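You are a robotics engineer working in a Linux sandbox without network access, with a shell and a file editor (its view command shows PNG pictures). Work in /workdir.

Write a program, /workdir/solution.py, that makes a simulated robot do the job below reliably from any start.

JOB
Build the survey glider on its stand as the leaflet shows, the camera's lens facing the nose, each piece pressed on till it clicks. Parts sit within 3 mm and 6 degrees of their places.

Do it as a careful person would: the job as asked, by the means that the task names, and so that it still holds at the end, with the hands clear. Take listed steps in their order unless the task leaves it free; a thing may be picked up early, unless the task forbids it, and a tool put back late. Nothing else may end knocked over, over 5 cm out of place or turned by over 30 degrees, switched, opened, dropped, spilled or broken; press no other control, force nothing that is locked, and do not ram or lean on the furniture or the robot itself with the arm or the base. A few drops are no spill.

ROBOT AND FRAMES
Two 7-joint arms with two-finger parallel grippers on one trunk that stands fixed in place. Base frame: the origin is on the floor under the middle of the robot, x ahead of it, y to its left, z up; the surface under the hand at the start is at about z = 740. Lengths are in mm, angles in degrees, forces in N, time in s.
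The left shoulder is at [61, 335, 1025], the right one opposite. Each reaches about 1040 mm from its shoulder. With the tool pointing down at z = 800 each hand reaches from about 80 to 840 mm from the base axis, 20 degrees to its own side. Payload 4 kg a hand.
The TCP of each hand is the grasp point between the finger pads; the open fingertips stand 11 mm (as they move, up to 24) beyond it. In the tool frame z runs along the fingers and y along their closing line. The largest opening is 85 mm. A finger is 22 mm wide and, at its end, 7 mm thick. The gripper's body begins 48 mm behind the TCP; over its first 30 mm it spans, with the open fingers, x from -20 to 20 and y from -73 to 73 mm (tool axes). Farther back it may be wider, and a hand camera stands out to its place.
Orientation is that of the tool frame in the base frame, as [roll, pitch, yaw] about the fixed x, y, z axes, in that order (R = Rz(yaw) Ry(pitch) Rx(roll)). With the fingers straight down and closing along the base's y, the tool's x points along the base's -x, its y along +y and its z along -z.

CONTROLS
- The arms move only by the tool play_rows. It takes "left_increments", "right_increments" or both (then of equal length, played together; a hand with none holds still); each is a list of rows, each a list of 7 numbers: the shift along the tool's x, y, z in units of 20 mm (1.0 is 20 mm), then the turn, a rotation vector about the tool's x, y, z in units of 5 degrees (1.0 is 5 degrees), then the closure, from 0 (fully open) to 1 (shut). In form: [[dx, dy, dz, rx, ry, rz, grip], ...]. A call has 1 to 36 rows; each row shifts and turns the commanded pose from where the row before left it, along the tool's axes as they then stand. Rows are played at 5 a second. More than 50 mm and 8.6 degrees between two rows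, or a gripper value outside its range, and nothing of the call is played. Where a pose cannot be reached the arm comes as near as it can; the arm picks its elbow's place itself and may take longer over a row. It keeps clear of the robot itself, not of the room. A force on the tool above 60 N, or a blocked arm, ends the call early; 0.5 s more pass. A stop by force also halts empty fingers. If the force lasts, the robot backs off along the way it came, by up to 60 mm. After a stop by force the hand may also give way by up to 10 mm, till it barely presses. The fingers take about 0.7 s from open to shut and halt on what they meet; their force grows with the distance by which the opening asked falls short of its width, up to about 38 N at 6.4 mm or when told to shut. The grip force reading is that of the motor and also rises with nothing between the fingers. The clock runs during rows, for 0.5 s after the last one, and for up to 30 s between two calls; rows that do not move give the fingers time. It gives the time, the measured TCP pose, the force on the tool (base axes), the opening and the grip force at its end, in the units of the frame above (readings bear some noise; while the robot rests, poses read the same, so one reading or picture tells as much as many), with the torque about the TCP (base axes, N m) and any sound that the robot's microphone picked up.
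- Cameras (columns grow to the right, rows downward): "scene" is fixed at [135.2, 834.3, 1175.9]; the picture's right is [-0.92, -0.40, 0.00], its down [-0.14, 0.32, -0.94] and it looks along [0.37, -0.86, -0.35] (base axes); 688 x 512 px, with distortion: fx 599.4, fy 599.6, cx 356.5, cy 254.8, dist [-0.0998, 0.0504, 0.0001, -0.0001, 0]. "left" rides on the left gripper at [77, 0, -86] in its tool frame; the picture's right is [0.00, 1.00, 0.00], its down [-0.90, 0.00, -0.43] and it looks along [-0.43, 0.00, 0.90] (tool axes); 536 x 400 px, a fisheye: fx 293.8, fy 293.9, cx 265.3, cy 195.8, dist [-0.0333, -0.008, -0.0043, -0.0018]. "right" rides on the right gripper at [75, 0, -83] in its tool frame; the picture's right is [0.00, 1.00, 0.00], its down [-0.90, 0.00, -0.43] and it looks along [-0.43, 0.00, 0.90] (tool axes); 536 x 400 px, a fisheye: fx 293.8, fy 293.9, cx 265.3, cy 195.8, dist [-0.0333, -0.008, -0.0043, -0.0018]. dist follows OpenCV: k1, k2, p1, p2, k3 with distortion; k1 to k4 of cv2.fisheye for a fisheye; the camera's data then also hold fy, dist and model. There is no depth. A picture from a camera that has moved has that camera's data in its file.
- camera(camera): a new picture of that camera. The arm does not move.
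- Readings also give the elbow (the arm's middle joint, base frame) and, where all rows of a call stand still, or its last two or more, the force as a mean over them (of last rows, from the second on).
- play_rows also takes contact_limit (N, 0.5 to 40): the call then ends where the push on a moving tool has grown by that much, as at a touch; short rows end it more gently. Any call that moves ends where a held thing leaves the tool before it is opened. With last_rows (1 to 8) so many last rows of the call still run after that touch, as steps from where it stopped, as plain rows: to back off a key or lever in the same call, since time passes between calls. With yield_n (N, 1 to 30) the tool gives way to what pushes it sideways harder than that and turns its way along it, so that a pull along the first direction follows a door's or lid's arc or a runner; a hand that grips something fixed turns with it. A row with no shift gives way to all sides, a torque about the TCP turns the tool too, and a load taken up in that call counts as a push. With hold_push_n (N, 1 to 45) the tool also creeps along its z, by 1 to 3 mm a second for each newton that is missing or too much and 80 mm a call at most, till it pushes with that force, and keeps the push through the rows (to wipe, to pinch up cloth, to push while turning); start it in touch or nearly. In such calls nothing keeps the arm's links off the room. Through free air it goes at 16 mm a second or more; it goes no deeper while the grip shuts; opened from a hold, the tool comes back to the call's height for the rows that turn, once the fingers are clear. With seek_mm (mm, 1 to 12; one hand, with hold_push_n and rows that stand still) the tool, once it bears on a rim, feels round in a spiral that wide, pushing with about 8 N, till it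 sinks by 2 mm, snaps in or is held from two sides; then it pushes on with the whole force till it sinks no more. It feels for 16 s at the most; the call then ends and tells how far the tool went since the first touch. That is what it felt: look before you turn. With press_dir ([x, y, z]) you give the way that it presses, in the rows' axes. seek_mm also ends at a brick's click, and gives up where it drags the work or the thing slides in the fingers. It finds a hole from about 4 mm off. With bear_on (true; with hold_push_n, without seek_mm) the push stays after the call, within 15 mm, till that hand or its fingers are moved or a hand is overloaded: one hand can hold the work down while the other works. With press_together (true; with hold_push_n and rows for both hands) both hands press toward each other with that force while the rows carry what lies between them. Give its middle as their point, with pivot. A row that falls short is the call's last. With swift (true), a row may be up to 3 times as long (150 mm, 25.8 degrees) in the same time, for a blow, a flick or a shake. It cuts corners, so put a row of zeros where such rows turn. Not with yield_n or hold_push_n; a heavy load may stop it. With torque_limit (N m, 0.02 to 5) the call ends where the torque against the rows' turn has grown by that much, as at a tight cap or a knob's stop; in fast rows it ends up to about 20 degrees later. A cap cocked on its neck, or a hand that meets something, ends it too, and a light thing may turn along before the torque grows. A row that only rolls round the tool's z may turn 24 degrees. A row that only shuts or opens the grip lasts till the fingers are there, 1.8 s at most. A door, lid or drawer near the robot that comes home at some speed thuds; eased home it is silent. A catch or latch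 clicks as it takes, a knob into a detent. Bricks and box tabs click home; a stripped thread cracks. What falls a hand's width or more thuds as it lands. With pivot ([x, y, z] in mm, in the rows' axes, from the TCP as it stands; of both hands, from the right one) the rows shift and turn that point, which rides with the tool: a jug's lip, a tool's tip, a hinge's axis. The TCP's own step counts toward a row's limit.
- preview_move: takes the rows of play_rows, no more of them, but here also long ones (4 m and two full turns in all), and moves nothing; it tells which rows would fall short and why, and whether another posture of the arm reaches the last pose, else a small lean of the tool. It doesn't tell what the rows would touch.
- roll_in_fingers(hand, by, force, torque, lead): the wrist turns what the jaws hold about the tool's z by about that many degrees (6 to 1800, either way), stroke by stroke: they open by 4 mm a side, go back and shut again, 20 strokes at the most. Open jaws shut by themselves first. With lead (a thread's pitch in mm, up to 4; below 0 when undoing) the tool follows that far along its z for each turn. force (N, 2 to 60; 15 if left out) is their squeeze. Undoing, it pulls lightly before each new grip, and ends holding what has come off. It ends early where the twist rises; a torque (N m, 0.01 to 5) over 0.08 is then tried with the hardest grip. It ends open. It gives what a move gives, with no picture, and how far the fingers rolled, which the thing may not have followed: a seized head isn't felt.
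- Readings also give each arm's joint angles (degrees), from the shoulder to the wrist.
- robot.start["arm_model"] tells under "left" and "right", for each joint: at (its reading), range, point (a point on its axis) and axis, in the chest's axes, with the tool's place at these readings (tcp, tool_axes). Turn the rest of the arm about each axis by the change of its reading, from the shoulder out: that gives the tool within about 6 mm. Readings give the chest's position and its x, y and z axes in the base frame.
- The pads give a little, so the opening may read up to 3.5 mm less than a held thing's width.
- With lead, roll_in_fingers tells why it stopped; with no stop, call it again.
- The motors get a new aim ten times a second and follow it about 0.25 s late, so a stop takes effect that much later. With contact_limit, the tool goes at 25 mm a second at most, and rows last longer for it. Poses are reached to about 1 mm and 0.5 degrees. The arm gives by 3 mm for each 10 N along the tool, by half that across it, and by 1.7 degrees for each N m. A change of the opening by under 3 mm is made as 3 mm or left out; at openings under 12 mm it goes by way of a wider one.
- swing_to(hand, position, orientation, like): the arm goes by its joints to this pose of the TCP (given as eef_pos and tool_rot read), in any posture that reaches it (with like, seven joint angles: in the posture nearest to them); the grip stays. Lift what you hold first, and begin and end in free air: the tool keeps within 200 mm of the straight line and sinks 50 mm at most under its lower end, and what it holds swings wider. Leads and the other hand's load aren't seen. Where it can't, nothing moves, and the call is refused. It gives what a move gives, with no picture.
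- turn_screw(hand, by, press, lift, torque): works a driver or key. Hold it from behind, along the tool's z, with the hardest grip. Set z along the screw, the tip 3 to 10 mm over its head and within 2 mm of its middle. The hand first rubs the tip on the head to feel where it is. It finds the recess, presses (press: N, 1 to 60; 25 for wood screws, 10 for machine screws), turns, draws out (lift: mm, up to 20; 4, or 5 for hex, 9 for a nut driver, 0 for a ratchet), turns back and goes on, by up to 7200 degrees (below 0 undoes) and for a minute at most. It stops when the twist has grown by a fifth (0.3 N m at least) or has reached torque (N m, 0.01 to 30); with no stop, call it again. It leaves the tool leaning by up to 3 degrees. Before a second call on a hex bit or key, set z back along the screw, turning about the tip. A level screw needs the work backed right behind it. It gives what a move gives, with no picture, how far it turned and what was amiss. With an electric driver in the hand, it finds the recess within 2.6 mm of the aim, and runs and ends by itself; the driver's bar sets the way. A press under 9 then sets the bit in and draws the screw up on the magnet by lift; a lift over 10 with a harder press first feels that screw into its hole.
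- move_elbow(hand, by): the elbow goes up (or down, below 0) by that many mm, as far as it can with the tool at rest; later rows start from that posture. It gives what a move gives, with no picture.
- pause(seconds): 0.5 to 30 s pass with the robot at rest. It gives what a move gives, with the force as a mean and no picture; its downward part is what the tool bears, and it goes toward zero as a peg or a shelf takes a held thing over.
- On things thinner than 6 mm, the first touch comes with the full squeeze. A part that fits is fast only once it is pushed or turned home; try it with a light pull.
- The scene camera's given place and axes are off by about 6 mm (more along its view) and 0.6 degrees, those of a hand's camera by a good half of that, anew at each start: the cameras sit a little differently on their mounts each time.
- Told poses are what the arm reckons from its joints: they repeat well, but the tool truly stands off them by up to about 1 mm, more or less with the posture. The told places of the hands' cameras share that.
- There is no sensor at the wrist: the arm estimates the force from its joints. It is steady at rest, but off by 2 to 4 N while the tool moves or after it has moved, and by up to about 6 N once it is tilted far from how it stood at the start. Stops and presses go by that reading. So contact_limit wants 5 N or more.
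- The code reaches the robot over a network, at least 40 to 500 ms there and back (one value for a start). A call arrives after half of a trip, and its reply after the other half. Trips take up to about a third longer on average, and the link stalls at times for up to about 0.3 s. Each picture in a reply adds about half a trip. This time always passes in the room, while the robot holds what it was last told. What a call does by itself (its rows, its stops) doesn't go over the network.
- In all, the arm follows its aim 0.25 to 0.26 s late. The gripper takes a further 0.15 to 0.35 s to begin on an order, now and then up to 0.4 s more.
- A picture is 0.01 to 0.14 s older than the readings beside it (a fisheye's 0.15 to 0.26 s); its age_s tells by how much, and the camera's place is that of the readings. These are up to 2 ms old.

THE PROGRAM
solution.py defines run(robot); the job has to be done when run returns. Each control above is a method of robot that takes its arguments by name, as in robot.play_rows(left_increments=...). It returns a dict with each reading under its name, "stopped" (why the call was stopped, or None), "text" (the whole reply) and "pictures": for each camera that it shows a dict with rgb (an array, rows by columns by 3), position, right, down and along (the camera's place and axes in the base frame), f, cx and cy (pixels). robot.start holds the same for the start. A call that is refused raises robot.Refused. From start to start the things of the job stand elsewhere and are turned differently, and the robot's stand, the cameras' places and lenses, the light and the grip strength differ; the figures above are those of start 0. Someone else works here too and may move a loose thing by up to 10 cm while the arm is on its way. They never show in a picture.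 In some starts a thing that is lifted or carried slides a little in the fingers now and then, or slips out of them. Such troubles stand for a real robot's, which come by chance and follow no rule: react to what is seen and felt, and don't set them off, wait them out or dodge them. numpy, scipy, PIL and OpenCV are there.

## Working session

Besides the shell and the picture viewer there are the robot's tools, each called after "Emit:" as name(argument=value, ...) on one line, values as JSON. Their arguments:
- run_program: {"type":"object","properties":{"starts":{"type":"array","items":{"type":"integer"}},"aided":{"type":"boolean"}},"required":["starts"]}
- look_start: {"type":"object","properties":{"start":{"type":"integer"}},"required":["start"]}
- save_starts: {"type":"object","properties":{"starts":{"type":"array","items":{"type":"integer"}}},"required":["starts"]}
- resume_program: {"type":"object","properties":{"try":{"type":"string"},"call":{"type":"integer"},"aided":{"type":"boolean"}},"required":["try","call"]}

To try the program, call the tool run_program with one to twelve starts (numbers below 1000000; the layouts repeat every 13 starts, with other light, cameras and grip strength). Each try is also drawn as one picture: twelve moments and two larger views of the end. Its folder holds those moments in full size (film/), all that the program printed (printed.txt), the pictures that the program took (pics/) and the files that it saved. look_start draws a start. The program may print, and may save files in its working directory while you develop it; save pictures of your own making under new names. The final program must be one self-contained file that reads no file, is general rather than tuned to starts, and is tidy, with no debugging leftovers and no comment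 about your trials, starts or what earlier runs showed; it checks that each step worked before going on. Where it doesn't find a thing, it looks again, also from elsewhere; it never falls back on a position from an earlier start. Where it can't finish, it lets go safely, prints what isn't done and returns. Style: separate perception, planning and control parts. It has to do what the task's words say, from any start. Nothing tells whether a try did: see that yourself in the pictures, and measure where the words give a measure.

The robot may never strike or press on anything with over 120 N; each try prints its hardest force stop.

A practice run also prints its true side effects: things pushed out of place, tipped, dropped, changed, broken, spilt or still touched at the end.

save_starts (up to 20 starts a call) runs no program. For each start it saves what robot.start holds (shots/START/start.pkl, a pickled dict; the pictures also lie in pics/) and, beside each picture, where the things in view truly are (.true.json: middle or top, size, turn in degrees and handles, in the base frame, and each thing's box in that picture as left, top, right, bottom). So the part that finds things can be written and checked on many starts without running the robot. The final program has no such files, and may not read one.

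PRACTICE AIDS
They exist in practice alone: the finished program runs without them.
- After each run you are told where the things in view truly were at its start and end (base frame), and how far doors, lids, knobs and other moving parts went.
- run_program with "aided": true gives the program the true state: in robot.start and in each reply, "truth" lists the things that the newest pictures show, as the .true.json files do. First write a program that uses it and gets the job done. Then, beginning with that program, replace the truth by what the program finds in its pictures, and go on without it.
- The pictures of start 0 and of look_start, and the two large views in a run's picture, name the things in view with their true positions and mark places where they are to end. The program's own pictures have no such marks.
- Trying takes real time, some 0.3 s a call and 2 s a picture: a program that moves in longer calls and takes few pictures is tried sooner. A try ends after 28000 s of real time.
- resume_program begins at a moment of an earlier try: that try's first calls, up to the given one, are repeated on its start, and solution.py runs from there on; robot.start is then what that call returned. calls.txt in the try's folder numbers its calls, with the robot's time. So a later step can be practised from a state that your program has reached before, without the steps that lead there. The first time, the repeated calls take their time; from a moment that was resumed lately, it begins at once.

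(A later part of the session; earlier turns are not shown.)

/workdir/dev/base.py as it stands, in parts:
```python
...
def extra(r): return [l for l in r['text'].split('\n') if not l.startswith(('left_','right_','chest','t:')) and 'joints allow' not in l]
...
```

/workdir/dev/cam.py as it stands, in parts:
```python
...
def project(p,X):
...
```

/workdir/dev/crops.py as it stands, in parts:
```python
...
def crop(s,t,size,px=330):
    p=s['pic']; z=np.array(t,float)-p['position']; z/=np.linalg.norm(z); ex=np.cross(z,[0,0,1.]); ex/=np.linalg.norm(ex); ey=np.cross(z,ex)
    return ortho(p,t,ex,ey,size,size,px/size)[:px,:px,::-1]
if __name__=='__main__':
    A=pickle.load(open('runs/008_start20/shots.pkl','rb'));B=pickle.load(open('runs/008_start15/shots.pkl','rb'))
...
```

View /workdir/v/a.png

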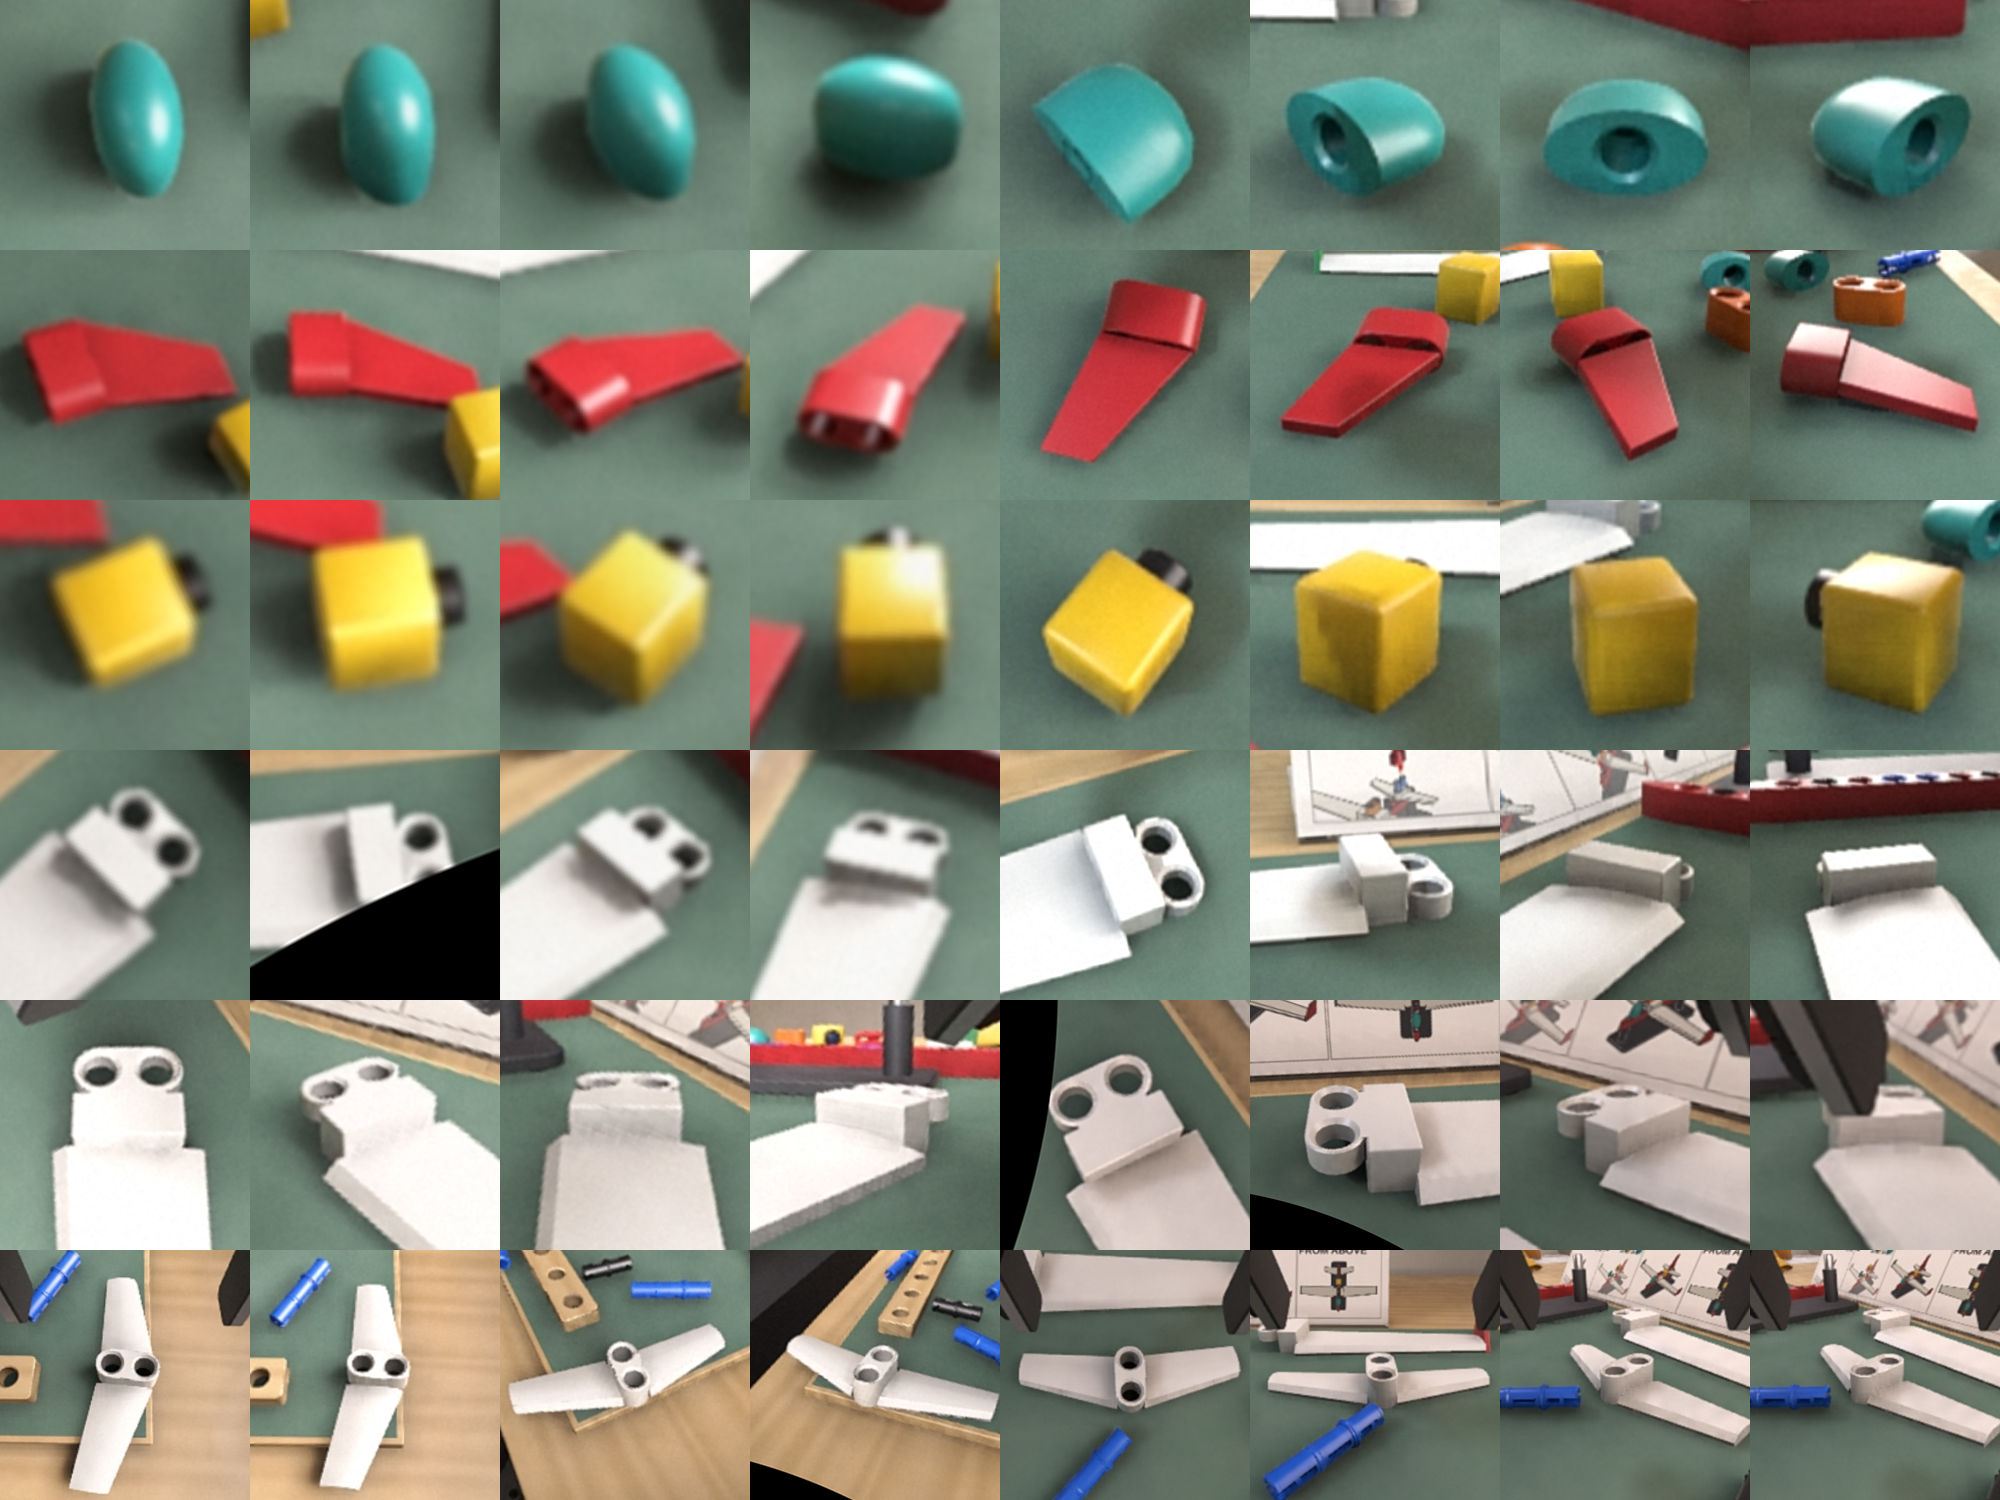

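Emit:
save_starts(starts=[21,22,23,24,25,26,27,28,29,30,31,32,33,34,35,36,37,38,39,40])

```text
shots/21: start.pkl, pics/000_scene.true.json, pics/000_right.true.json, pics/000_left.true.json
shots/22: start.pkl, pics/000_scene.true.json, pics/000_right.true.json, pics/000_left.true.json
shots/23: start.pkl, pics/000_scene.true.json, pics/000_right.true.json, pics/000_left.true.json
shots/24: start.pkl, pics/000_scene.true.json, pics/000_right.true.json, pics/000_left.true.json
shots/25: start.pkl, pics/000_scene.true.json, pics/000_right.true.json, pics/000_left.true.json
shots/26: start.pkl, pics/000_scene.true.json, pics/000_right.true.json, pics/000_left.true.json
shots/27: start.pkl, pics/000_scene.true.json, pics/000_right.true.json, pics/000_left.true.json
shots/28: start.pkl, pics/000_scene.true.json, pics/000_right.true.json, pics/000_left.true.json
shots/29: start.pkl, pics/000_scene.true.json, pics/000_right.true.json, pics/000_left.true.json
shots/30: start.pkl, pics/000_scene.true.json, pics/000_right.true.json, pics/000_left.true.json
shots/31: start.pkl, pics/000_scene.true.json, pics/000_right.true.json, pics/000_left.true.json
shots/32: start.pkl, pics/000_scene.true.json, pics/000_right.true.json, pics/000_left.true.json
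shots/33: start.pkl, pics/000_scene.true.json, pics/000_right.true.json, pics/000_left.true.json
shots/34: start.pkl, pics/000_scene.true.json, pics/000_right.true.json, pics/000_left.true.json
shots/35: start.pkl, pics/000_scene.true.json, pics/000_right.true.json, pics/000_left.true.json
shots/36: start.pkl, pics/000_scene.true.json, pics/000_right.true.json, pics/000_left.true.json
shots/37: start.pkl, pics/000_scene.true.json, pics/000_right.true.json, pics/000_left.true.json
shots/38: start.pkl, pics/000_scene.true.json, pics/000_right.true.json, pics/000_left.true.json
shots/39: start.pkl, pics/000_scene.true.json, pics/000_right.true.json, pics/000_left.true.json
shots/40: start.pkl, pics/000_scene.true.json, pics/000_right.true.json, pics/000_left.true.json
```

```bash
cd /workdir; cat > dev/colstat.py <<'E'
import sys; sys.path.insert(0,'dev')
from cam import *
import pickle,json,os
out={}; thumbs=[]
for s in sorted(map(int,os.listdir('shots'))):
    d=pickle.load(open(f'shots/{s}/start.pkl','rb'))
    for h in('left','right'):
        p=d['pictures'][h]; T=json.load(open(f'shots/{s}/pics/000_{h}.true.json'))['things']
        im=cv2.GaussianBlur(p['rgb'].astype(np.float32),(0,0),.8)+4
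        a=np.log(im[...,0]/im[...,1]); b=np.log(im[...,2]/im[...,1])
        m=(a<-.03)&(a>-.55)&(b<0.03)&(b>-.45)&(im[...,1]>35)
        med=np.median(im[m],0); out.setdefault('BOARD',[]).append([np.log(med[0]/med[1]),np.log(med[2]/med[1]),np.log(med[1]/100)])
        out.setdefault('frac',[]).append([m.mean(),0,0])
        if h=='left' and s>=21: thumbs.append(p['rgb'][::2,::2,::-1])
        for t in T:
            if 'centre' not in t: continue
            c=np.array(t['centre'])
            if t['name']=='tailplane': y=np.radians(t['yaw']); c=c+30*np.array([np.cos(y),np.sin(y),0])
            if t['name']=='glider stand': c[2]=757
            if t['name']=='glider board': c=c+[-190,0,0]; t['name']='table'
            u=np.round(project(p,c)).astype(int)
            if not(60<u[0]<476 and 20<u[1]<235): continue
            v=np.median(im[u[1]-1:u[1]+2,u[0]-1:u[0]+2].reshape(-1,3),0)/med
            out.setdefault(t['name'],[]).append([np.log(v[0]/v[1]),np.log(v[2]/v[1]),np.log(v.max())])
for k,v in out.items():
    v=np.array(v); print(f'{k:18s}',len(v),*[np.percentile(v[:,i],[2,15,50,85,98]).round(2) for i in range(3)])
cv2.imwrite('v/a.png',np.vstack([np.hstack(thumbs[i:i+5]) for i in range(0,20,5)]))
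E
python3 dev/colstat.py
```

```text
BOARD              66 [-0.28 -0.24 -0.19 -0.15 -0.12] [-0.25 -0.2  -0.14 -0.1  -0.07] [-0.13  0.03  0.15  0.28  0.43]
frac               66 [0.15 0.18 0.24 0.3  0.34] [0. 0. 0. 0. 0.] [0. 0. 0. 0. 0.]
glider stand       53 [0.17 0.19 0.21 0.22 0.23] [0.13 0.15 0.16 0.21 0.22] [-0.43 -0.36 -0.27 -0.08  0.06]
fuselage beam      34 [0.36 0.71 1.17 1.4  1.71] [0.14 0.22 0.45 0.74 0.86] [-0.68  0.23  0.47  0.63  0.7 ]
long jumbo pin     143 [-0.58 -0.43 -0.29 -0.08  0.1 ] [0.27 0.56 0.75 0.83 0.88] [-0.3   0.23  0.67  0.81  0.93]
short jumbo pin    72 [0.03 0.12 0.2  0.24 0.27] [0.03 0.05 0.1  0.14 0.2 ] [-1.08 -0.82 -0.66 -0.23  0.02]
red-tipped wing    51 [0.15 0.18 0.22 0.24 0.25] [0.06 0.08 0.1  0.14 0.18] [0.69 0.79 0.86 0.92 1.01]
wing clamp         30 [0.52 0.75 0.84 0.98 1.25] [-1.29 -1.04 -0.7  -0.31 -0.  ] [-0.26  0.26  0.73  0.86  0.9 ]
tailplane          41 [0.15 0.19 0.22 0.23 0.26] [0.08 0.09 0.1  0.13 0.2 ] [0.74 0.81 0.9  0.96 1.05]
tail fin           32 [0.54 0.86 1.27 1.43 1.51] [0.17 0.2  0.23 0.3  0.34] [0.5  0.53 0.68 0.77 0.9 ]
canopy             32 [-0.86 -0.83 -0.74 -0.59 -0.36] [0.06 0.08 0.09 0.13 0.16] [0.28 0.32 0.42 0.49 0.61]
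camera pod         29 [0.26 0.35 0.39 0.42 0.44] [-1.44 -1.31 -1.13 -0.81 -0.47] [0.49 0.83 0.89 0.94 0.96]
table              12 [0.33 0.35 0.37 0.39 0.39] [-0.2  -0.19 -0.15 -0.07  0.  ] [0.39 0.44 0.62 0.76 0.99]
green-tipped wing  29 [0.14 0.19 0.21 0.22 0.24] [0.09 0.1  0.12 0.13 0.21] [0.71 0.83 0.89 0.92 0.99]
teal t-shirt       3 [-0.26 -0.25 -0.24 -0.24 -0.24] [0.19 0.2  0.21 0.22 0.22] [0.13 0.14 0.17 0.29 0.33]
```

View /workdir/v/a.png

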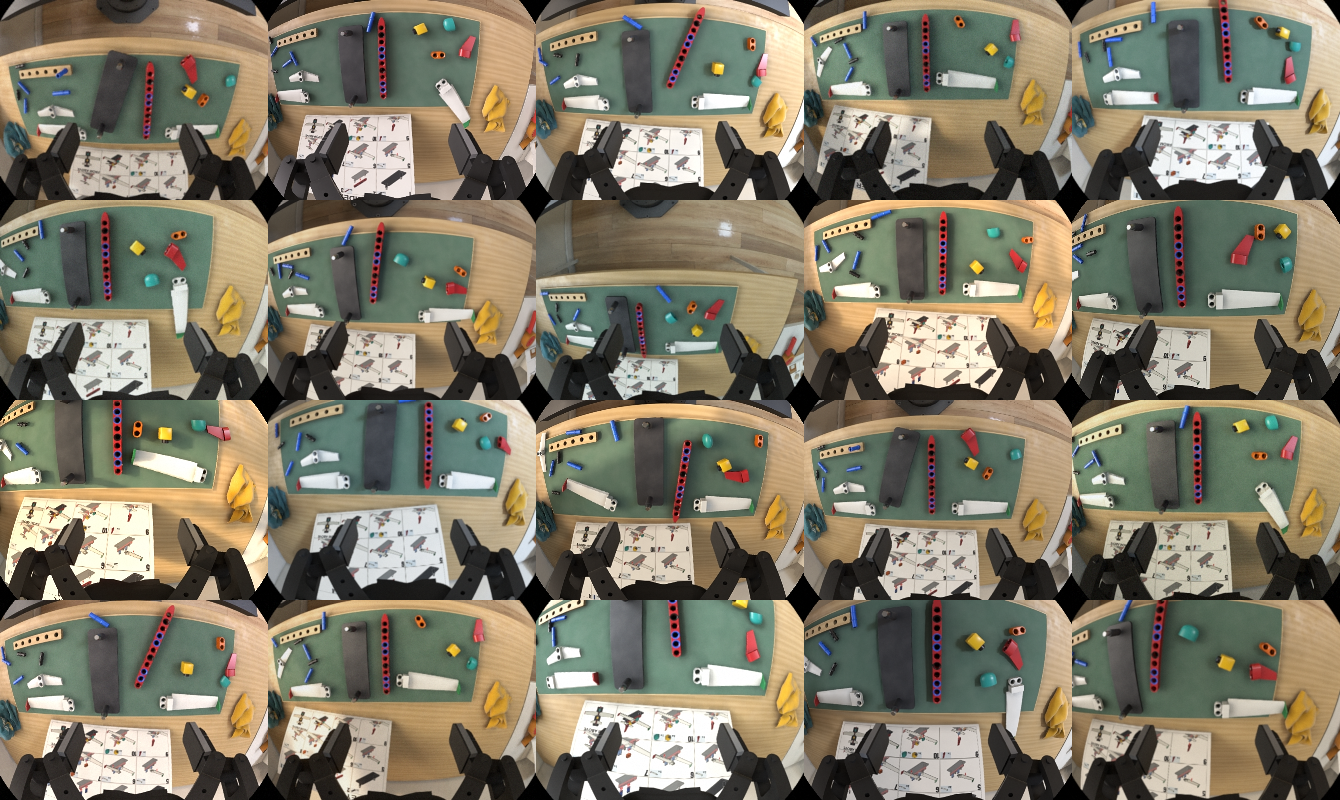

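```bash
mkdir -p /workdir/src; cd /workdir; cat > src/a_geometry.py <<'E'
"""Builds the survey glider on its stand.

Every piece is found in the hand cameras by fitting a model of its outline, picked up, passed to the
other hand if it lies on its side, lined up over its seat under both cameras and pressed on till it
clicks. Lengths are in mm, angles in degrees, forces in N; a pose is a 4 x 4 matrix.
"""
import functools
import itertools
import re
from dataclasses import dataclass, field

import cv2
import numpy as np
from scipy.spatial import ConvexHull
from scipy.spatial.transform import Rotation

# ======================================================================================================
# Geometry
# ======================================================================================================

X, Y, Z = np.eye(3)


def unit(v):
    v = np.asarray(v, float)
    return v / np.maximum(np.linalg.norm(v, axis=-1, keepdims=True), 1e-12)


def pose(rotation=np.eye(3), at=(0, 0, 0)):
    matrix = np.eye(4)
    matrix[:3, :3], matrix[:3, 3] = rotation, at
    return matrix


def shift(v):
    return pose(at=v)


def turn(vector, about=(0, 0, 0)):
    """The turn by a rotation vector (degrees) about a point."""
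    rotation = Rotation.from_rotvec(np.radians(vector)).as_matrix()
    return pose(rotation, np.asarray(about, float) - rotation @ about)


def turn_between(a, b):
    """The rotation vector (degrees, base axes) that takes the axes of pose a to those of pose b."""
    return np.degrees(Rotation.from_matrix(b[:3, :3] @ a[:3, :3].T).as_rotvec())


def frame(y, z, at=(0, 0, 0)):
    """The pose with this z axis, and with its y axis as near to y as can be."""
    z = unit(z)
    x = unit(np.cross(y, z))
    return pose(np.column_stack([x, np.cross(z, x), z]), at)


def inverse(matrix):
    return pose(matrix[:3, :3].T, -matrix[:3, :3].T @ matrix[:3, 3])


def apply(matrix, points):
    return np.asarray(points, float) @ matrix[:3, :3].T + matrix[:3, 3]


def angle(a, b):
    return float(np.degrees(np.arccos(np.clip(unit(a) @ unit(b), -1, 1))))


def apart(a, b, point=(0, 0, 0)):
    """How far two poses of a thing differ: the distance at one of its points, and the angle."""
    return float(np.linalg.norm(apply(a, point) - apply(b, point))), float(np.linalg.norm(turn_between(a, b)))


def ramp(value, low, high):
    return np.clip((value - low) / (high - low), 0, 1)


class Solid:
    """A convex piece of one colour, with its face planes and with points sampled along its edges."""

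    def __init__(self, colour, corners, spacing=2.0):
        self.colour, self.corners = colour, np.asarray(corners, float)
        hull = ConvexHull(self.corners)
        self.planes = np.unique(hull.equations.round(6), axis=0)
        self.centre = (self.corners.min(0) + self.corners.max(0)) / 2
        self.radius = np.linalg.norm(self.corners - self.centre, axis=1).max()
        face, slot = np.nonzero(hull.neighbors > np.arange(len(hull.neighbors))[:, None])
        sides = np.stack([hull.equations[face, :3], hull.equations[hull.neighbors[face, slot], :3]], 1)
        ends = np.stack([hull.simplices[face, (slot + 1) % 3], hull.simplices[face, (slot + 2) % 3]], 1)
        bent = (sides[:, 0] * sides[:, 1]).sum(1) < 0.99999
        sides, ends = sides[bent], ends[bent]
        lengths = np.linalg.norm(self.corners[ends[:, 1]] - self.corners[ends[:, 0]], axis=1)
        counts = np.maximum(1, np.round(lengths / spacing)).astype(int)
        edge = np.repeat(np.arange(len(ends)), counts)
        self.ends, self.sides = ends[edge], sides[edge]
        self.share = np.concatenate([(np.arange(n) + 0.5) / n for n in counts])[:, None]
        span = self.corners[self.ends[:, 1]] - self.corners[self.ends[:, 0]]
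        self.points = self.corners[self.ends[:, 0]] + self.share * span
        self.steps = span / counts[edge, None]
        self.skin = np.vstack([self.corners, self.points])

    def distance(self, points):
        """Signed distance of points; too small rather than too large beside an edge."""
        return (points @ self.planes[:, :3].T + self.planes[:, 3]).max(-1)

    def entry(self, eye, rays):
        """How far each unit ray from the eye goes till it enters; infinite where it misses."""
        result = np.full(len(rays), np.inf)
        offset = self.centre - eye
        near = np.nonzero(offset @ offset - (rays @ offset) ** 2 < self.radius ** 2)[0]
        if len(near):
            slope = rays[near] @ self.planes[:, :3].T
            depth = -(self.planes[:, :3] @ eye + self.planes[:, 3]) / np.where(slope == 0, 1e-12, slope)
            enter = np.where(slope < 0, depth, -np.inf).max(1)
            leave = np.where(slope >= 0, depth, np.inf).min(1)
            result[near] = np.where((enter < leave) & (enter > 0), enter, np.inf)
        return result


class Shape:
    """A rigid thing made of convex solids. The first solid has the thing's main colour."""

    def __init__(self, solids):
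        self.solids = solids
        self.corners = np.vstack([solid.corners for solid in solids])
        self.centre = (self.corners.min(0) + self.corners.max(0)) / 2
        self.radius = np.linalg.norm(self.corners - self.centre, axis=1).max()
        self.centres = np.array([solid.centre for solid in solids])
        self.radii = np.array([solid.radius for solid in solids])


def gap(shape, place, others, limit=15.0):
    """The clearance, up to limit, between a placed shape and a list of (shape, pose); below 0 in overlap."""
    best = limit
    for other, other_place in others:
        there = inverse(other_place) @ place
        centres = apply(there, shape.centres)
        loose = np.linalg.norm(centres[:, None] - other.centres, axis=2) - shape.radii[:, None] - other.radii
        back = inverse(there)
        for i, j in zip(*np.nonzero(loose < best)):
            a, b = shape.solids[i], other.solids[j]
            if b.distance(centres[i]) - a.radius > best or a.distance(apply(back, b.centre)) - b.radius > best:
                continue
            for solid, points in ((b, apply(there, a.skin)), (a, apply(back, b.skin))):
                points = points[((points - solid.centre) ** 2).sum(1) < (solid.radius + max(best, 0)) ** 2]
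                if len(points):
                    best = min(best, solid.distance(points).min())
    return float(best)


def circle(radius, centre=(0, 0), sides=24):
    around = np.linspace(0, 2 * np.pi, sides, endpoint=False)
    return np.column_stack([np.cos(around), np.sin(around)]) * radius + centre


def rounded(half_x, half_y, radius, sides=16):
    """The outline of a rectangle with round corners."""
    return np.vstack([circle(radius, (sx * (half_x - radius), sy * (half_y - radius)), sides)
                      for sx in (-1, 1) for sy in (-1, 1)])


def stack(*layers):
    """The corners of (outline, height) layers."""
    return np.vstack([np.column_stack([outline, np.full(len(outline), z)]) for outline, z in layers])


def prism(outline, bottom, top):
    return stack((outline, bottom), (outline, top))


def box(xs, ys, zs):
    return np.array(list(itertools.product(xs, ys, zs)), float)


def lathe(profile, centre=(0, 0), sides=24):
    """The corners of a round thing with a profile of (radius, height)."""
    return stack(*[(circle(radius, centre, sides), z) for radius, z in profile])

E
cat > dev/pm.py <<'E'
# parametric models for measuring
from a_geometry import *
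def stad(r,h=10): return np.vstack([circle(r,(h,0)),circle(r,(-h,0))])
def hub(r,z0,z1,c): return stack((stad(r-c),z0),(stad(r),z0+c),(stad(r),z1-c),(stad(r-c),z1))
P={}
def model(**defaults):
    def deco(f): P[f.__name__]=(f,defaults); return f
    return deco
@model(r=9.4,h=19.6,nose=129.6,n1=110,n2=120,w2=6.3,n3=126,w3=3.3,ring=8.2)
def beam(r,h,nose,n1,n2,w2,n3,w3,ring):
    o=np.vstack([circle(r,(-100,0)),[[n1,r],[n1,-r],[n2,w2],[n2,-w2],[n3,w3],[n3,-w3],[nose,.8],[nose,-.8]]])
    return [('red',prism(o,0,h))]+[('blue',prism(circle(ring,(x,0)),h-1,h+.05)) for x in(40,20,-60,-80)]
@model(hx=122,hy=38,rc=9,t=8,rp=7.6,sh=50)
def stand(hx,hy,rc,t,rp,sh):
    return [('dark',prism(rounded(hx,hy,rc),0,t))]+[('dark',prism(circle(rp,(x,0)),t,sh)) for x in(-100,100)]+[(None,lathe([(6,sh),(6,66),(4.5,67.6)],(x,0))) for x in(-100,100)]
@model(r=6,L=59.6,rc=7.5,zc=19.8,tc=1.0,c=.5)
def long(r,L,rc,zc,tc,c):
    return [('blue',lathe([(r-c,0),(r,c),(r,L-c),(r-c,L)])),('blue',lathe([(r,zc-tc-1),(rc,zc-tc/2),(rc,zc+tc/2),(r,zc+tc+1)]))]
@model(r=6,L=39.6,rc=7.5,tc=1.0,c=.5)
def short(r,L,rc,tc,c):
    zc=L/2
    return [('dark',lathe([(r-c,0),(r,c),(r,L-c),(r-c,L)])),('dark',lathe([(r,zc-tc-1),(rc,zc-tc/2),(rc,zc+tc/2),(r,zc+tc+1)]))]
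@model(r=9.4,h=19.6)
def clamp(r,h): return [('orange',hub(r,0,h,.6))]
def wing(s,col,z0,z1,r,bx,y0,y1,h,le,te,y2,le2,te2,t0,t1,y3,wh,wl,wt):
    def sec(y,l,t,th): return [[l,y,0],[t,y,0],[l,y,th*.45],[l+(t-l)*.15,y,th],[l+(t-l)*.4,y,th],[t,y,1]]
    S=[('white',np.array(sec(y1,le,te,t0)+sec(y2,le2,te2,t1))),('white',box((-bx,bx),(y0,y1),(0,h))),('white',hub(r,z0,z1,.5)),('white',box((-14,14),(5,y0+1),(z0,z1))),
       (col,np.array([[x,y,z] for y in(y2,y3) for x,z in((le2,0),(te2,0),(wl,wh),(wt,wh))]))]
    return [(c,v*[1,s,1]) for c,v in S]
W=dict(r=9.4,bx=19,y0=10.5,y1=26,h=19.6,le=28,te=-28,y2=187,le2=18,te2=-20,t0=7,t1=5,y3=190.6,wh=27,wl=-4,wt=-22)
@model(z0=0,z1=9.8,**W)
def green(**k): return wing(-1,'green',**k)
@model(z0=9.8,z1=19.6,**W)
def red(**k): return wing(1,'red',**k)
@model(r=9.4,h=19.6,y0=8,le=19,te=-17,y1=72,le2=-3,te2=-24,t0=6,t1=4)
def tail(r,h,y0,le,te,y1,le2,te2,t0,t1):
    def sec(y,l,t,th): return [[l,y,0],[t,y,0],[l,y,th*.45],[l+(t-l)*.15,y,th],[l+(t-l)*.4,y,th],[t,y,1]]
    b=np.array(sec(y0,le,te,t0)+sec(y1,le2,te2,t1))
    return [('white',hub(r,0,h,.6)),('white',b),('white',b*[1,-1,1])]
@model(r=9.4,h=19.6,le=17,te=-18,H=70,le2=-12,te2=-30,t=3)
def fin(r,h,le,te,H,le2,te2,t):
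    return [('red',hub(r,0,h,.6)),('red',np.array([[x,y,z] for y in(-t,t) for x,z in((le,h),(te,h),(le2,H),(te2,H))]))]
@model(hx=14,hy=13,h=30,rl=7.5,xl=22,zl=17,c=1.2)
def pod(hx,hy,h,rl,xl,zl,c):
    return [('yellow',stack((rounded(hx,hy,2),0),(rounded(hx,hy,2),h-c),(rounded(hx-c,hy-c,2),h))),('dark',prism(circle(rl,(0,zl)),hx,xl)[:,[2,0,1]])]
@model(a=19.5,b=11.5,h=29,s1=.98,s2=.92,s3=.8,s4=.55,s5=.2)
def canopy(a,b,h,s1,s2,s3,s4,s5):
    return [('teal',stack(*[(circle(1,sides=32)*[a*s,b*s],z*h) for s,z in((1,0),(s1,.35),(s2,.62),(s3,.8),(s4,.93),(s5,1))]))]
@model(hx=11,y0=42.5,y1=50,tip=10.8,L=37.5,rc=2)
def pads(hx,y0,y1,tip,L,rc):
    o=rounded(hx,L/2,rc)+[0,tip-L/2]
    v=prism(o,y0,y1)[:,[0,2,1]]
    return [('dark',v),('dark',v*[1,-1,1])]
def make(n,**k):
    f,d=P[n]; return Shape([Solid(c,v) for c,v in f(**{**d,**k})])
E
cat > src/c_vision.py <<'E'

# ======================================================================================================
# Perception: pictures, colours and outline fitting
# ======================================================================================================

BOARD_GREEN = np.array([81.0, 100.0, 88.7], np.float32)


def board_colour(rgb):
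    """The colour of the board in a picture, or None if it shows too little of it."""
    small = cv2.resize(rgb, None, fx=0.25, fy=0.25, interpolation=cv2.INTER_AREA).reshape(-1, 3) + 4.0
    red, blue = np.log(small[:, 0] / small[:, 1]), np.log(small[:, 2] / small[:, 1])
    green = (red < -0.03) & (red > -0.55) & (blue < 0.03) & (blue > -0.45) & (small[:, 1] > 35)
    return np.median(small[green], 0) if green.mean() > 0.03 else None


def likeness(colour, rgb):
    """How much (0 to 1) balanced pixels look like one of the kit's colours."""
    a, b = np.log(rgb[..., 0] / rgb[..., 1]), np.log(rgb[..., 2] / rgb[..., 1])
    light = np.log(rgb.max(-1) / BOARD_GREEN[1])
    if colour == "blue":
        return ramp(b, 0.12, 0.3) * ramp(b - a, 0.25, 0.5)
    if colour == "red":
        return ramp(a, 0.15, 0.35) * ramp(b + 0.25 * a, -0.15, 0.0)
    if colour == "orange":
        return ramp(a, 0.3, 0.45) * ramp(-b - 0.25 * a, 0.0, 0.2)
    if colour == "yellow":
        return ramp(-b, 0.45, 0.7) * ramp(a, 0.48, 0.36)
    if colour == "teal":
        return ramp(-a, 0.35, 0.55) * ramp(np.abs(b + 0.02), 0.27, 0.17)
    if colour == "green":
        return ramp(-a, 0.28, 0.42) * ramp(-b, 0.2, 0.32)
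    if colour == "board":
        return ramp(-a, 0.04, 0.14) * ramp(-a, 0.6, 0.45) * ramp(b, 0.12, 0.02)
    if colour == "wood":
        return ramp(a, 0.0, 0.08) * ramp(a - b, 0.12, 0.25) * ramp(a, 0.5, 0.38)
    neutral = ramp(a, -0.17, -0.07) * ramp(a - b, 0.33, 0.2) * ramp(b - a, 0.4, 0.25)
    if colour == "white":
        return neutral * ramp(light, 0.1, 0.4)
    return np.maximum(neutral * ramp(light, 0.5, 0.2), ramp(light, -0.9, -1.3))


class View:
    """A fisheye picture, balanced on the board's green, with the true place of its camera."""

    def __init__(self, picture, camera, green, hands=()):
        self.rgb = (picture["rgb"].astype(np.float32) + 4) * (BOARD_GREEN / green).astype(np.float32)
        self.focal = np.array([picture["f"], picture["fy"]])
        self.middle = np.array([picture["cx"], picture["cy"]])
        self.bend = np.asarray(picture["dist"], float)
        self.camera, self.hands = camera, list(hands)

    @property
    def eye(self):
        return self.camera[:3, 3]

    def project(self, points):
        local = (points - self.eye) @ self.camera[:3, :3]
        off = np.maximum(np.hypot(local[..., 0], local[..., 1]), 1e-9)
        theta = np.minimum(np.arctan2(off, local[..., 2]), 1.35)
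        bent = theta * np.polyval([*self.bend[::-1], 1], theta ** 2)
        return local[..., :2] * (bent / off)[..., None] * self.focal + self.middle

    def shows(self, pixels, margin=4):
        height, width = self.rgb.shape[:2]
        inside = (pixels > margin).all(-1) & (pixels < [width - margin, height - margin]).all(-1)
        return inside & (np.linalg.norm(pixels - self.middle, axis=-1) < 0.53 * width - margin)

    def sample(self, pixels):
        """The colours at a 2-D array of pixels."""
        return cv2.remap(self.rgb, pixels.astype(np.float32), None, cv2.INTER_LINEAR,
                         borderMode=cv2.BORDER_REPLICATE)


@dataclass
class Body:
    """A shape being fitted. It is expected at prior, within slack (mm, then degrees) along the given axes."""
    shape: Shape
    place: np.ndarray
    slack: tuple = (20, 20, 20, 30, 30, 30)
    axes: np.ndarray = field(default_factory=lambda: np.eye(3))
    pivot: np.ndarray = None
    support: float = 0.0
    seen: float = 0.0

    def __post_init__(self):
        self.prior = self.place.copy()
        self.pivot = self.shape.centre if self.pivot is None else np.asarray(self.pivot, float)


def outline(view, shape, place, blockers=()):
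    """The visible points of a shape's outline, as a list of (solid, indices into its points)."""
    eye = apply(inverse(place), view.eye)
    found, aims, colours = [], [], []
    for solid in shape.solids:
        if solid.colour is not None:
            facing = np.einsum("ijk,ik->ij", solid.sides, eye - solid.points) > 0
            index = np.nonzero(facing[:, 0] != facing[:, 1])[0]
            index = index[view.shows(view.project(apply(place, solid.points[index])))]
            found.append((solid, index))
            aims.append(solid.points[index] + 0.5 * outward(solid, index, eye))
            colours += [solid.colour] * len(index)
    aims, colours = apply(place, np.vstack(aims)) - view.eye, np.array(colours, str)
    rays, depth = unit(aims), np.linalg.norm(aims, axis=1)
    free = np.ones(len(rays), bool)
    for other, other_place in [(shape, place), *blockers, *view.hands]:
        there = inverse(other_place)
        other_eye, other_rays = apply(there, view.eye), rays @ there[:3, :3].T
        for solid in other.solids:
            entry = solid.entry(other_eye, other_rays)
            free &= ~((entry < depth - 1) | (np.isfinite(entry) & (colours == solid.colour)))
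    splits = np.split(free, np.cumsum([len(index) for _, index in found])[:-1])
    return [(solid, index[keep]) for (solid, index), keep in zip(found, splits) if keep.any()]


def outward(solid, index, eye):
    """Unit vectors across the line of sight that point out of a solid at points of its outline."""
    normal = unit(np.cross(solid.steps[index], solid.points[index] - eye))
    return normal * np.sign((normal * solid.sides[index].sum(1)).sum(1))[:, None]


class Trace:
    """The outline of a body in one view, and the edges of the picture that go with it."""

    def __init__(self, view, body, blockers):
        self.view, self.body = view, body
        self.parts = outline(view, body.shape, body.place, blockers)
        eye = apply(inverse(body.place), view.eye)
        none = [np.zeros((0, 3))]
        self.points = np.vstack(none + [solid.points[index] for solid, index in self.parts])
        steps = np.vstack(none + [solid.steps[index] for solid, index in self.parts])
        out = np.vstack(none + [outward(solid, index, eye) for solid, index in self.parts])
        self.colours = np.array([solid.colour for solid, index in self.parts for _ in index], str)
        pixels = self.pixels()
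        along = self.pixels(steps) - pixels
        self.length = np.linalg.norm(along, axis=1)
        self.normal = unit(along[:, ::-1] * [1, -1])
        self.normal *= np.sign((self.normal * (self.pixels(out) - pixels)).sum(1))[:, None]
        self.edges, self.trust = pixels, np.zeros(len(pixels))

    def pixels(self, offset=0.0):
        return self.view.project(apply(self.body.place, self.points + offset))

    def search(self, reach):
        """Looks across the outline, up to reach pixels, for the edge where the body's colour ends."""
        if not len(self.points):
            return
        pixels, steps = self.pixels(), np.arange(-reach - 4, reach + 5)
        line = pixels[:, None] + steps[:, None] * self.normal[:, None]
        side = (self.normal[:, ::-1] * [0.7, -0.7])[:, None]
        profile = (self.view.sample(line + side) + self.view.sample(line - side)) / 2
        alike = np.zeros(profile.shape[:2])
        for colour in np.unique(self.colours):
            alike[self.colours == colour] = likeness(colour, profile[self.colours == colour])
        change = np.linalg.norm(profile[:, 2:] - profile[:, :-2], axis=2) / (profile[:, 1:-1].mean(2) + 60)
        before, here, after = change[:, 2:-4], change[:, 3:-3], change[:, 4:-2]
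        inner = np.maximum(alike[:, 1:-7], np.maximum(alike[:, 2:-6], alike[:, 3:-5]))
        outer = np.minimum(alike[:, 6:-2], alike[:, 7:-1])
        trust = (here >= before) & (here > after)
        trust = trust * ramp(here, 0.03, 0.14) * ramp(inner - outer, -0.1, 0.6) * (0.25 + 0.75 * inner)
        merit = trust * np.sqrt(here) * np.exp(-0.6 * (steps[4:-4] / reach) ** 2)
        pick = np.arange(len(line)), merit.argmax(1)
        fine = 0.5 * (after[pick] - before[pick]) / np.maximum(2 * here[pick] - before[pick] - after[pick], 1e-6)
        self.edges = pixels + (steps[4:-4][pick[1]] + np.clip(fine, -0.5, 0.5))[:, None] * self.normal
        self.trust = trust[pick]

    def misses(self):
        return ((self.edges - self.pixels()) * self.normal).sum(1)

    def slopes(self):
        """How the outline moves across itself for a shift (base axes) and a turn about the body's pivot."""
        points = apply(self.body.place, self.points)
        pixels = self.view.project(points)
        by_shift = np.column_stack([((self.view.project(points + 0.1 * axis) - pixels) * self.normal).sum(1) * 10
                                    for axis in np.eye(3)])
        return np.hstack([by_shift, np.radians(np.cross(points - apply(self.body.place, self.body.pivot), by_shift))])


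def fit(bodies, views, blockers=(), reaches=(10, 5, 3, 2), view_slack=None):
    """Moves the bodies till their outlines lie on the edges in all views, and rates each body's support.

    view_slack tells for each view by how many mm its camera may be shifted to agree with the others.
    """
    view_slack = view_slack or [0.01] * len(views)
    origins = [view.camera for view in views]
    size = 6 * len(bodies) + 3 * len(views)
    for reach in reaches:
        traces = [(6 * i, 6 * len(bodies) + 3 * j,
                   Trace(view, body, [*blockers, *[(b.shape, b.place) for b in bodies if b is not body]]))
                  for i, body in enumerate(bodies) for j, view in enumerate(views)]
        for spread in (0.7 * reach, 0.35 * reach):
            for _, _, trace in traces:
                trace.search(reach)
            for _ in range(2):
                matrix, pull = np.zeros((size, size)), np.zeros(size)
                for i, j, trace in traces:
                    misses, slopes = trace.misses(), trace.slopes()
                    weight = trace.trust * np.minimum(trace.length / 3, 1.5) / (1 + (misses / spread) ** 2) ** 2
                    slopes, slots = np.hstack([slopes, -slopes[:, :3]]), np.r_[i:i + 6, j:j + 3]
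                    matrix[np.ix_(slots, slots)] += slopes.T * weight @ slopes / (0.3 + spread) ** 2
                    pull[slots] += slopes.T * weight @ misses / (0.3 + spread) ** 2
                for i, body in enumerate(bodies):
                    axes, slots = np.kron(np.eye(2), body.axes), slice(6 * i, 6 * i + 6)
                    stiffness = axes / np.square(body.slack) @ axes.T
                    matrix[slots, slots] += stiffness
                    pull[slots] += stiffness @ np.r_[apply(body.prior, body.pivot) - apply(body.place, body.pivot),
                                                     turn_between(body.place, body.prior)]
                for j, view in enumerate(views):
                    slots = slice(6 * len(bodies) + 3 * j, 6 * len(bodies) + 3 * j + 3)
                    matrix[slots, slots] += np.eye(3) / view_slack[j] ** 2
                    pull[slots] += (origins[j][:3, 3] - view.eye) / view_slack[j] ** 2
                step = np.linalg.solve(matrix, pull)
                for body, move in zip(bodies, step[:6 * len(bodies)].reshape(-1, 6)):
                    body.place = shift(move[:3]) @ turn(move[3:], apply(body.place, body.pivot)) @ body.place
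                for view, move in zip(views, step[6 * len(bodies):].reshape(-1, 3)):
                    view.camera = shift(move) @ view.camera
    for body in bodies:
        rate(body, [trace for _, _, trace in traces if trace.body is body])
    for view, origin in zip(views, origins):
        view.camera = origin
    return [trace for _, _, trace in traces]


def rate(body, traces):
    """Sets the share of the body's outline that lies on edges; a small second colour counts extra."""
    length = np.concatenate([trace.length for trace in traces])
    colours = np.concatenate([trace.colours for trace in traces])
    agree = np.concatenate([trace.trust * np.exp(-0.5 * (trace.misses() / 1.1) ** 2) for trace in traces])
    body.seen, shares, weights = float(length.sum()), [0.0], [1e-6]
    for colour in np.unique(colours):
        total = length[colours == colour].sum() + 1e-6
        shares.append((length * agree)[colours == colour].sum() / total)
        weights.append(np.sqrt(total))
    body.support = float(np.average(shares, weights=weights))

E
cat > dev/tools.py <<'E'
import sys,pickle,json,os,time
sys.path[:0]=['/workdir/src','/workdir/dev']
import numpy as np, cv2
def load(*names):
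    g={'__name__':'sol'}
    import types; m=types.ModuleType('sol'); sys.modules['sol']=m
    for n in names: exec(compile(open(f'/workdir/src/{n}.py').read(),f'/workdir/src/{n}.py','exec'),m.__dict__)
    return m
def told(p):
    M=np.array([p['right'],p['down'],p['along']],float); u,_,v=np.linalg.svd(M); T=np.eye(4); T[:3,:3]=(u@v).T; T[:3,3]=p['position']; return T
def draw(traces,px=330,pad=12,gamma=.75):
    traces=[t for t in traces if len(t.points)]
    if not traces: return np.zeros((px,px,3),np.uint8)
    v=traces[0].view; U=np.vstack([t.pixels() for t in traces]); c=(U.min(0)+U.max(0))/2; half=(U.max(0)-U.min(0)).max()/2+pad; s=px/2/half
    M=np.array([[s,0,px/2-s*c[0]],[0,s,px/2-s*c[1]]])
    im=cv2.warpAffine(v.rgb,M,(px,px),flags=cv2.INTER_CUBIC); im=(255*np.clip(im/260,0,1)**gamma).astype(np.uint8)[:,:,::-1].copy()
    for t in traces:
        for u,e,w in zip(t.pixels(),t.edges,t.trust):
            q=u*s+M[:,2]; cv2.circle(im,(int(q[0]*8),int(q[1]*8)),7,(255,0,255),-1,cv2.LINE_AA,3)
            if w>.2: q=e*s+M[:,2]; cv2.circle(im,(int(q[0]*8),int(q[1]*8)),5,(0,255,255),-1,cv2.LINE_AA,3)
    return im
def grid(ims,f,n=6):
    ims=list(ims)
    while len(ims)%n: ims.append(ims[0]*0)
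    cv2.imwrite(f,np.vstack([np.hstack(ims[i:i+n]) for i in range(0,len(ims),n)]))
def label(im,t): cv2.putText(im,t,(4,14),0,.45,(0,0,0),3); cv2.putText(im,t,(4,14),0,.45,(255,255,255),1); return im
E
cat > dev/cal1.py <<'E'
from tools import *
S=load('a_geometry','c_vision'); from sol import *; import pm
def toolpose(r,h): return pose(Rotation.from_euler('xyz',r[h+'_tool_rot'],degrees=True).as_matrix(),r[h+'_eef_pos'])
ims=[]
for run,h in [('004_start0','right'),('008_start20','left'),('008_start20','right'),('008_start15','left'),('008_start15','right')]:
    A=[s for s in pickle.load(open(f'runs/{run}/shots.pkl','rb')) if s['cam']==h]
    C=np.array([inverse(toolpose(s['read'],h))@told(s['pic']) for s in A]); mount=np.median(C,0); u,_,v=np.linalg.svd(mount[:3,:3]); mount[:3,:3]=u@v
    for sub in (A[0:12:2],A[1:12:2]):
        views=[View(s['pic'],mount,board_colour(s['pic']['rgb'])) for s in sub if board_colour(s['pic']['rgb']) is not None]
        b=Body(pm.make('pads'),np.eye(4),(6,6,6,.05,.05,.05)); t0=time.time()
        tr=fit([b],views,reaches=(16,10,5,3,2))
        print(run,h,b.place[:3,3].round(2),turn_between(np.eye(4),b.place).round(2),round(b.support,2),time.time()-t0)
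    for t in tr[:2]:
        k=t.pixels()[:,0]<268
        for a in('points','edges','trust'): setattr(t,a,getattr(t,a)[k])
        ims.append(draw([t],400))
grid(ims,'v/a.png',5)
E
cd /workdir; export OMP_NUM_THREADS=1; python3 dev/cal1.py
```

```text
004_start0 right [-4.88 -3.06  9.96] [ 0.04 -0.   -0.02] 0.41 0.10291934013366699
004_start0 right [-4.79 -2.96  9.77] [ 0.02 -0.   -0.01] 0.41 0.10176658630371094
008_start20 left [-2.81 -2.11 -1.86] [ 0.05  0.   -0.03] 0.28 0.09548091888427734
008_start20 left [-2.05 -2.37 -1.79] [-0.02  0.    0.01] 0.21 0.10024404525756836
008_start20 right [-0.03  0.49 -5.26] [ 0.01  0.   -0.  ] 0.39 0.10060238838195801
008_start20 right [-0.04  0.53 -5.24] [ 0.01  0.   -0.  ] 0.37 0.10035252571105957
008_start15 left [ 1.2  -1.46  0.22] [-0.03 -0.    0.03] 0.42 0.09838986396789551
008_start15 left [ 1.22 -1.49  0.19] [-0.05 -0.    0.04] 0.39 0.09119176864624023
008_start15 right [ 1.76 -2.86 -1.27] [0.01 0.   0.  ] 0.37 0.1013340950012207
008_start15 right [ 1.74 -2.89 -1.28] [0.02 0.   0.  ] 0.37 0.09853315353393555
```

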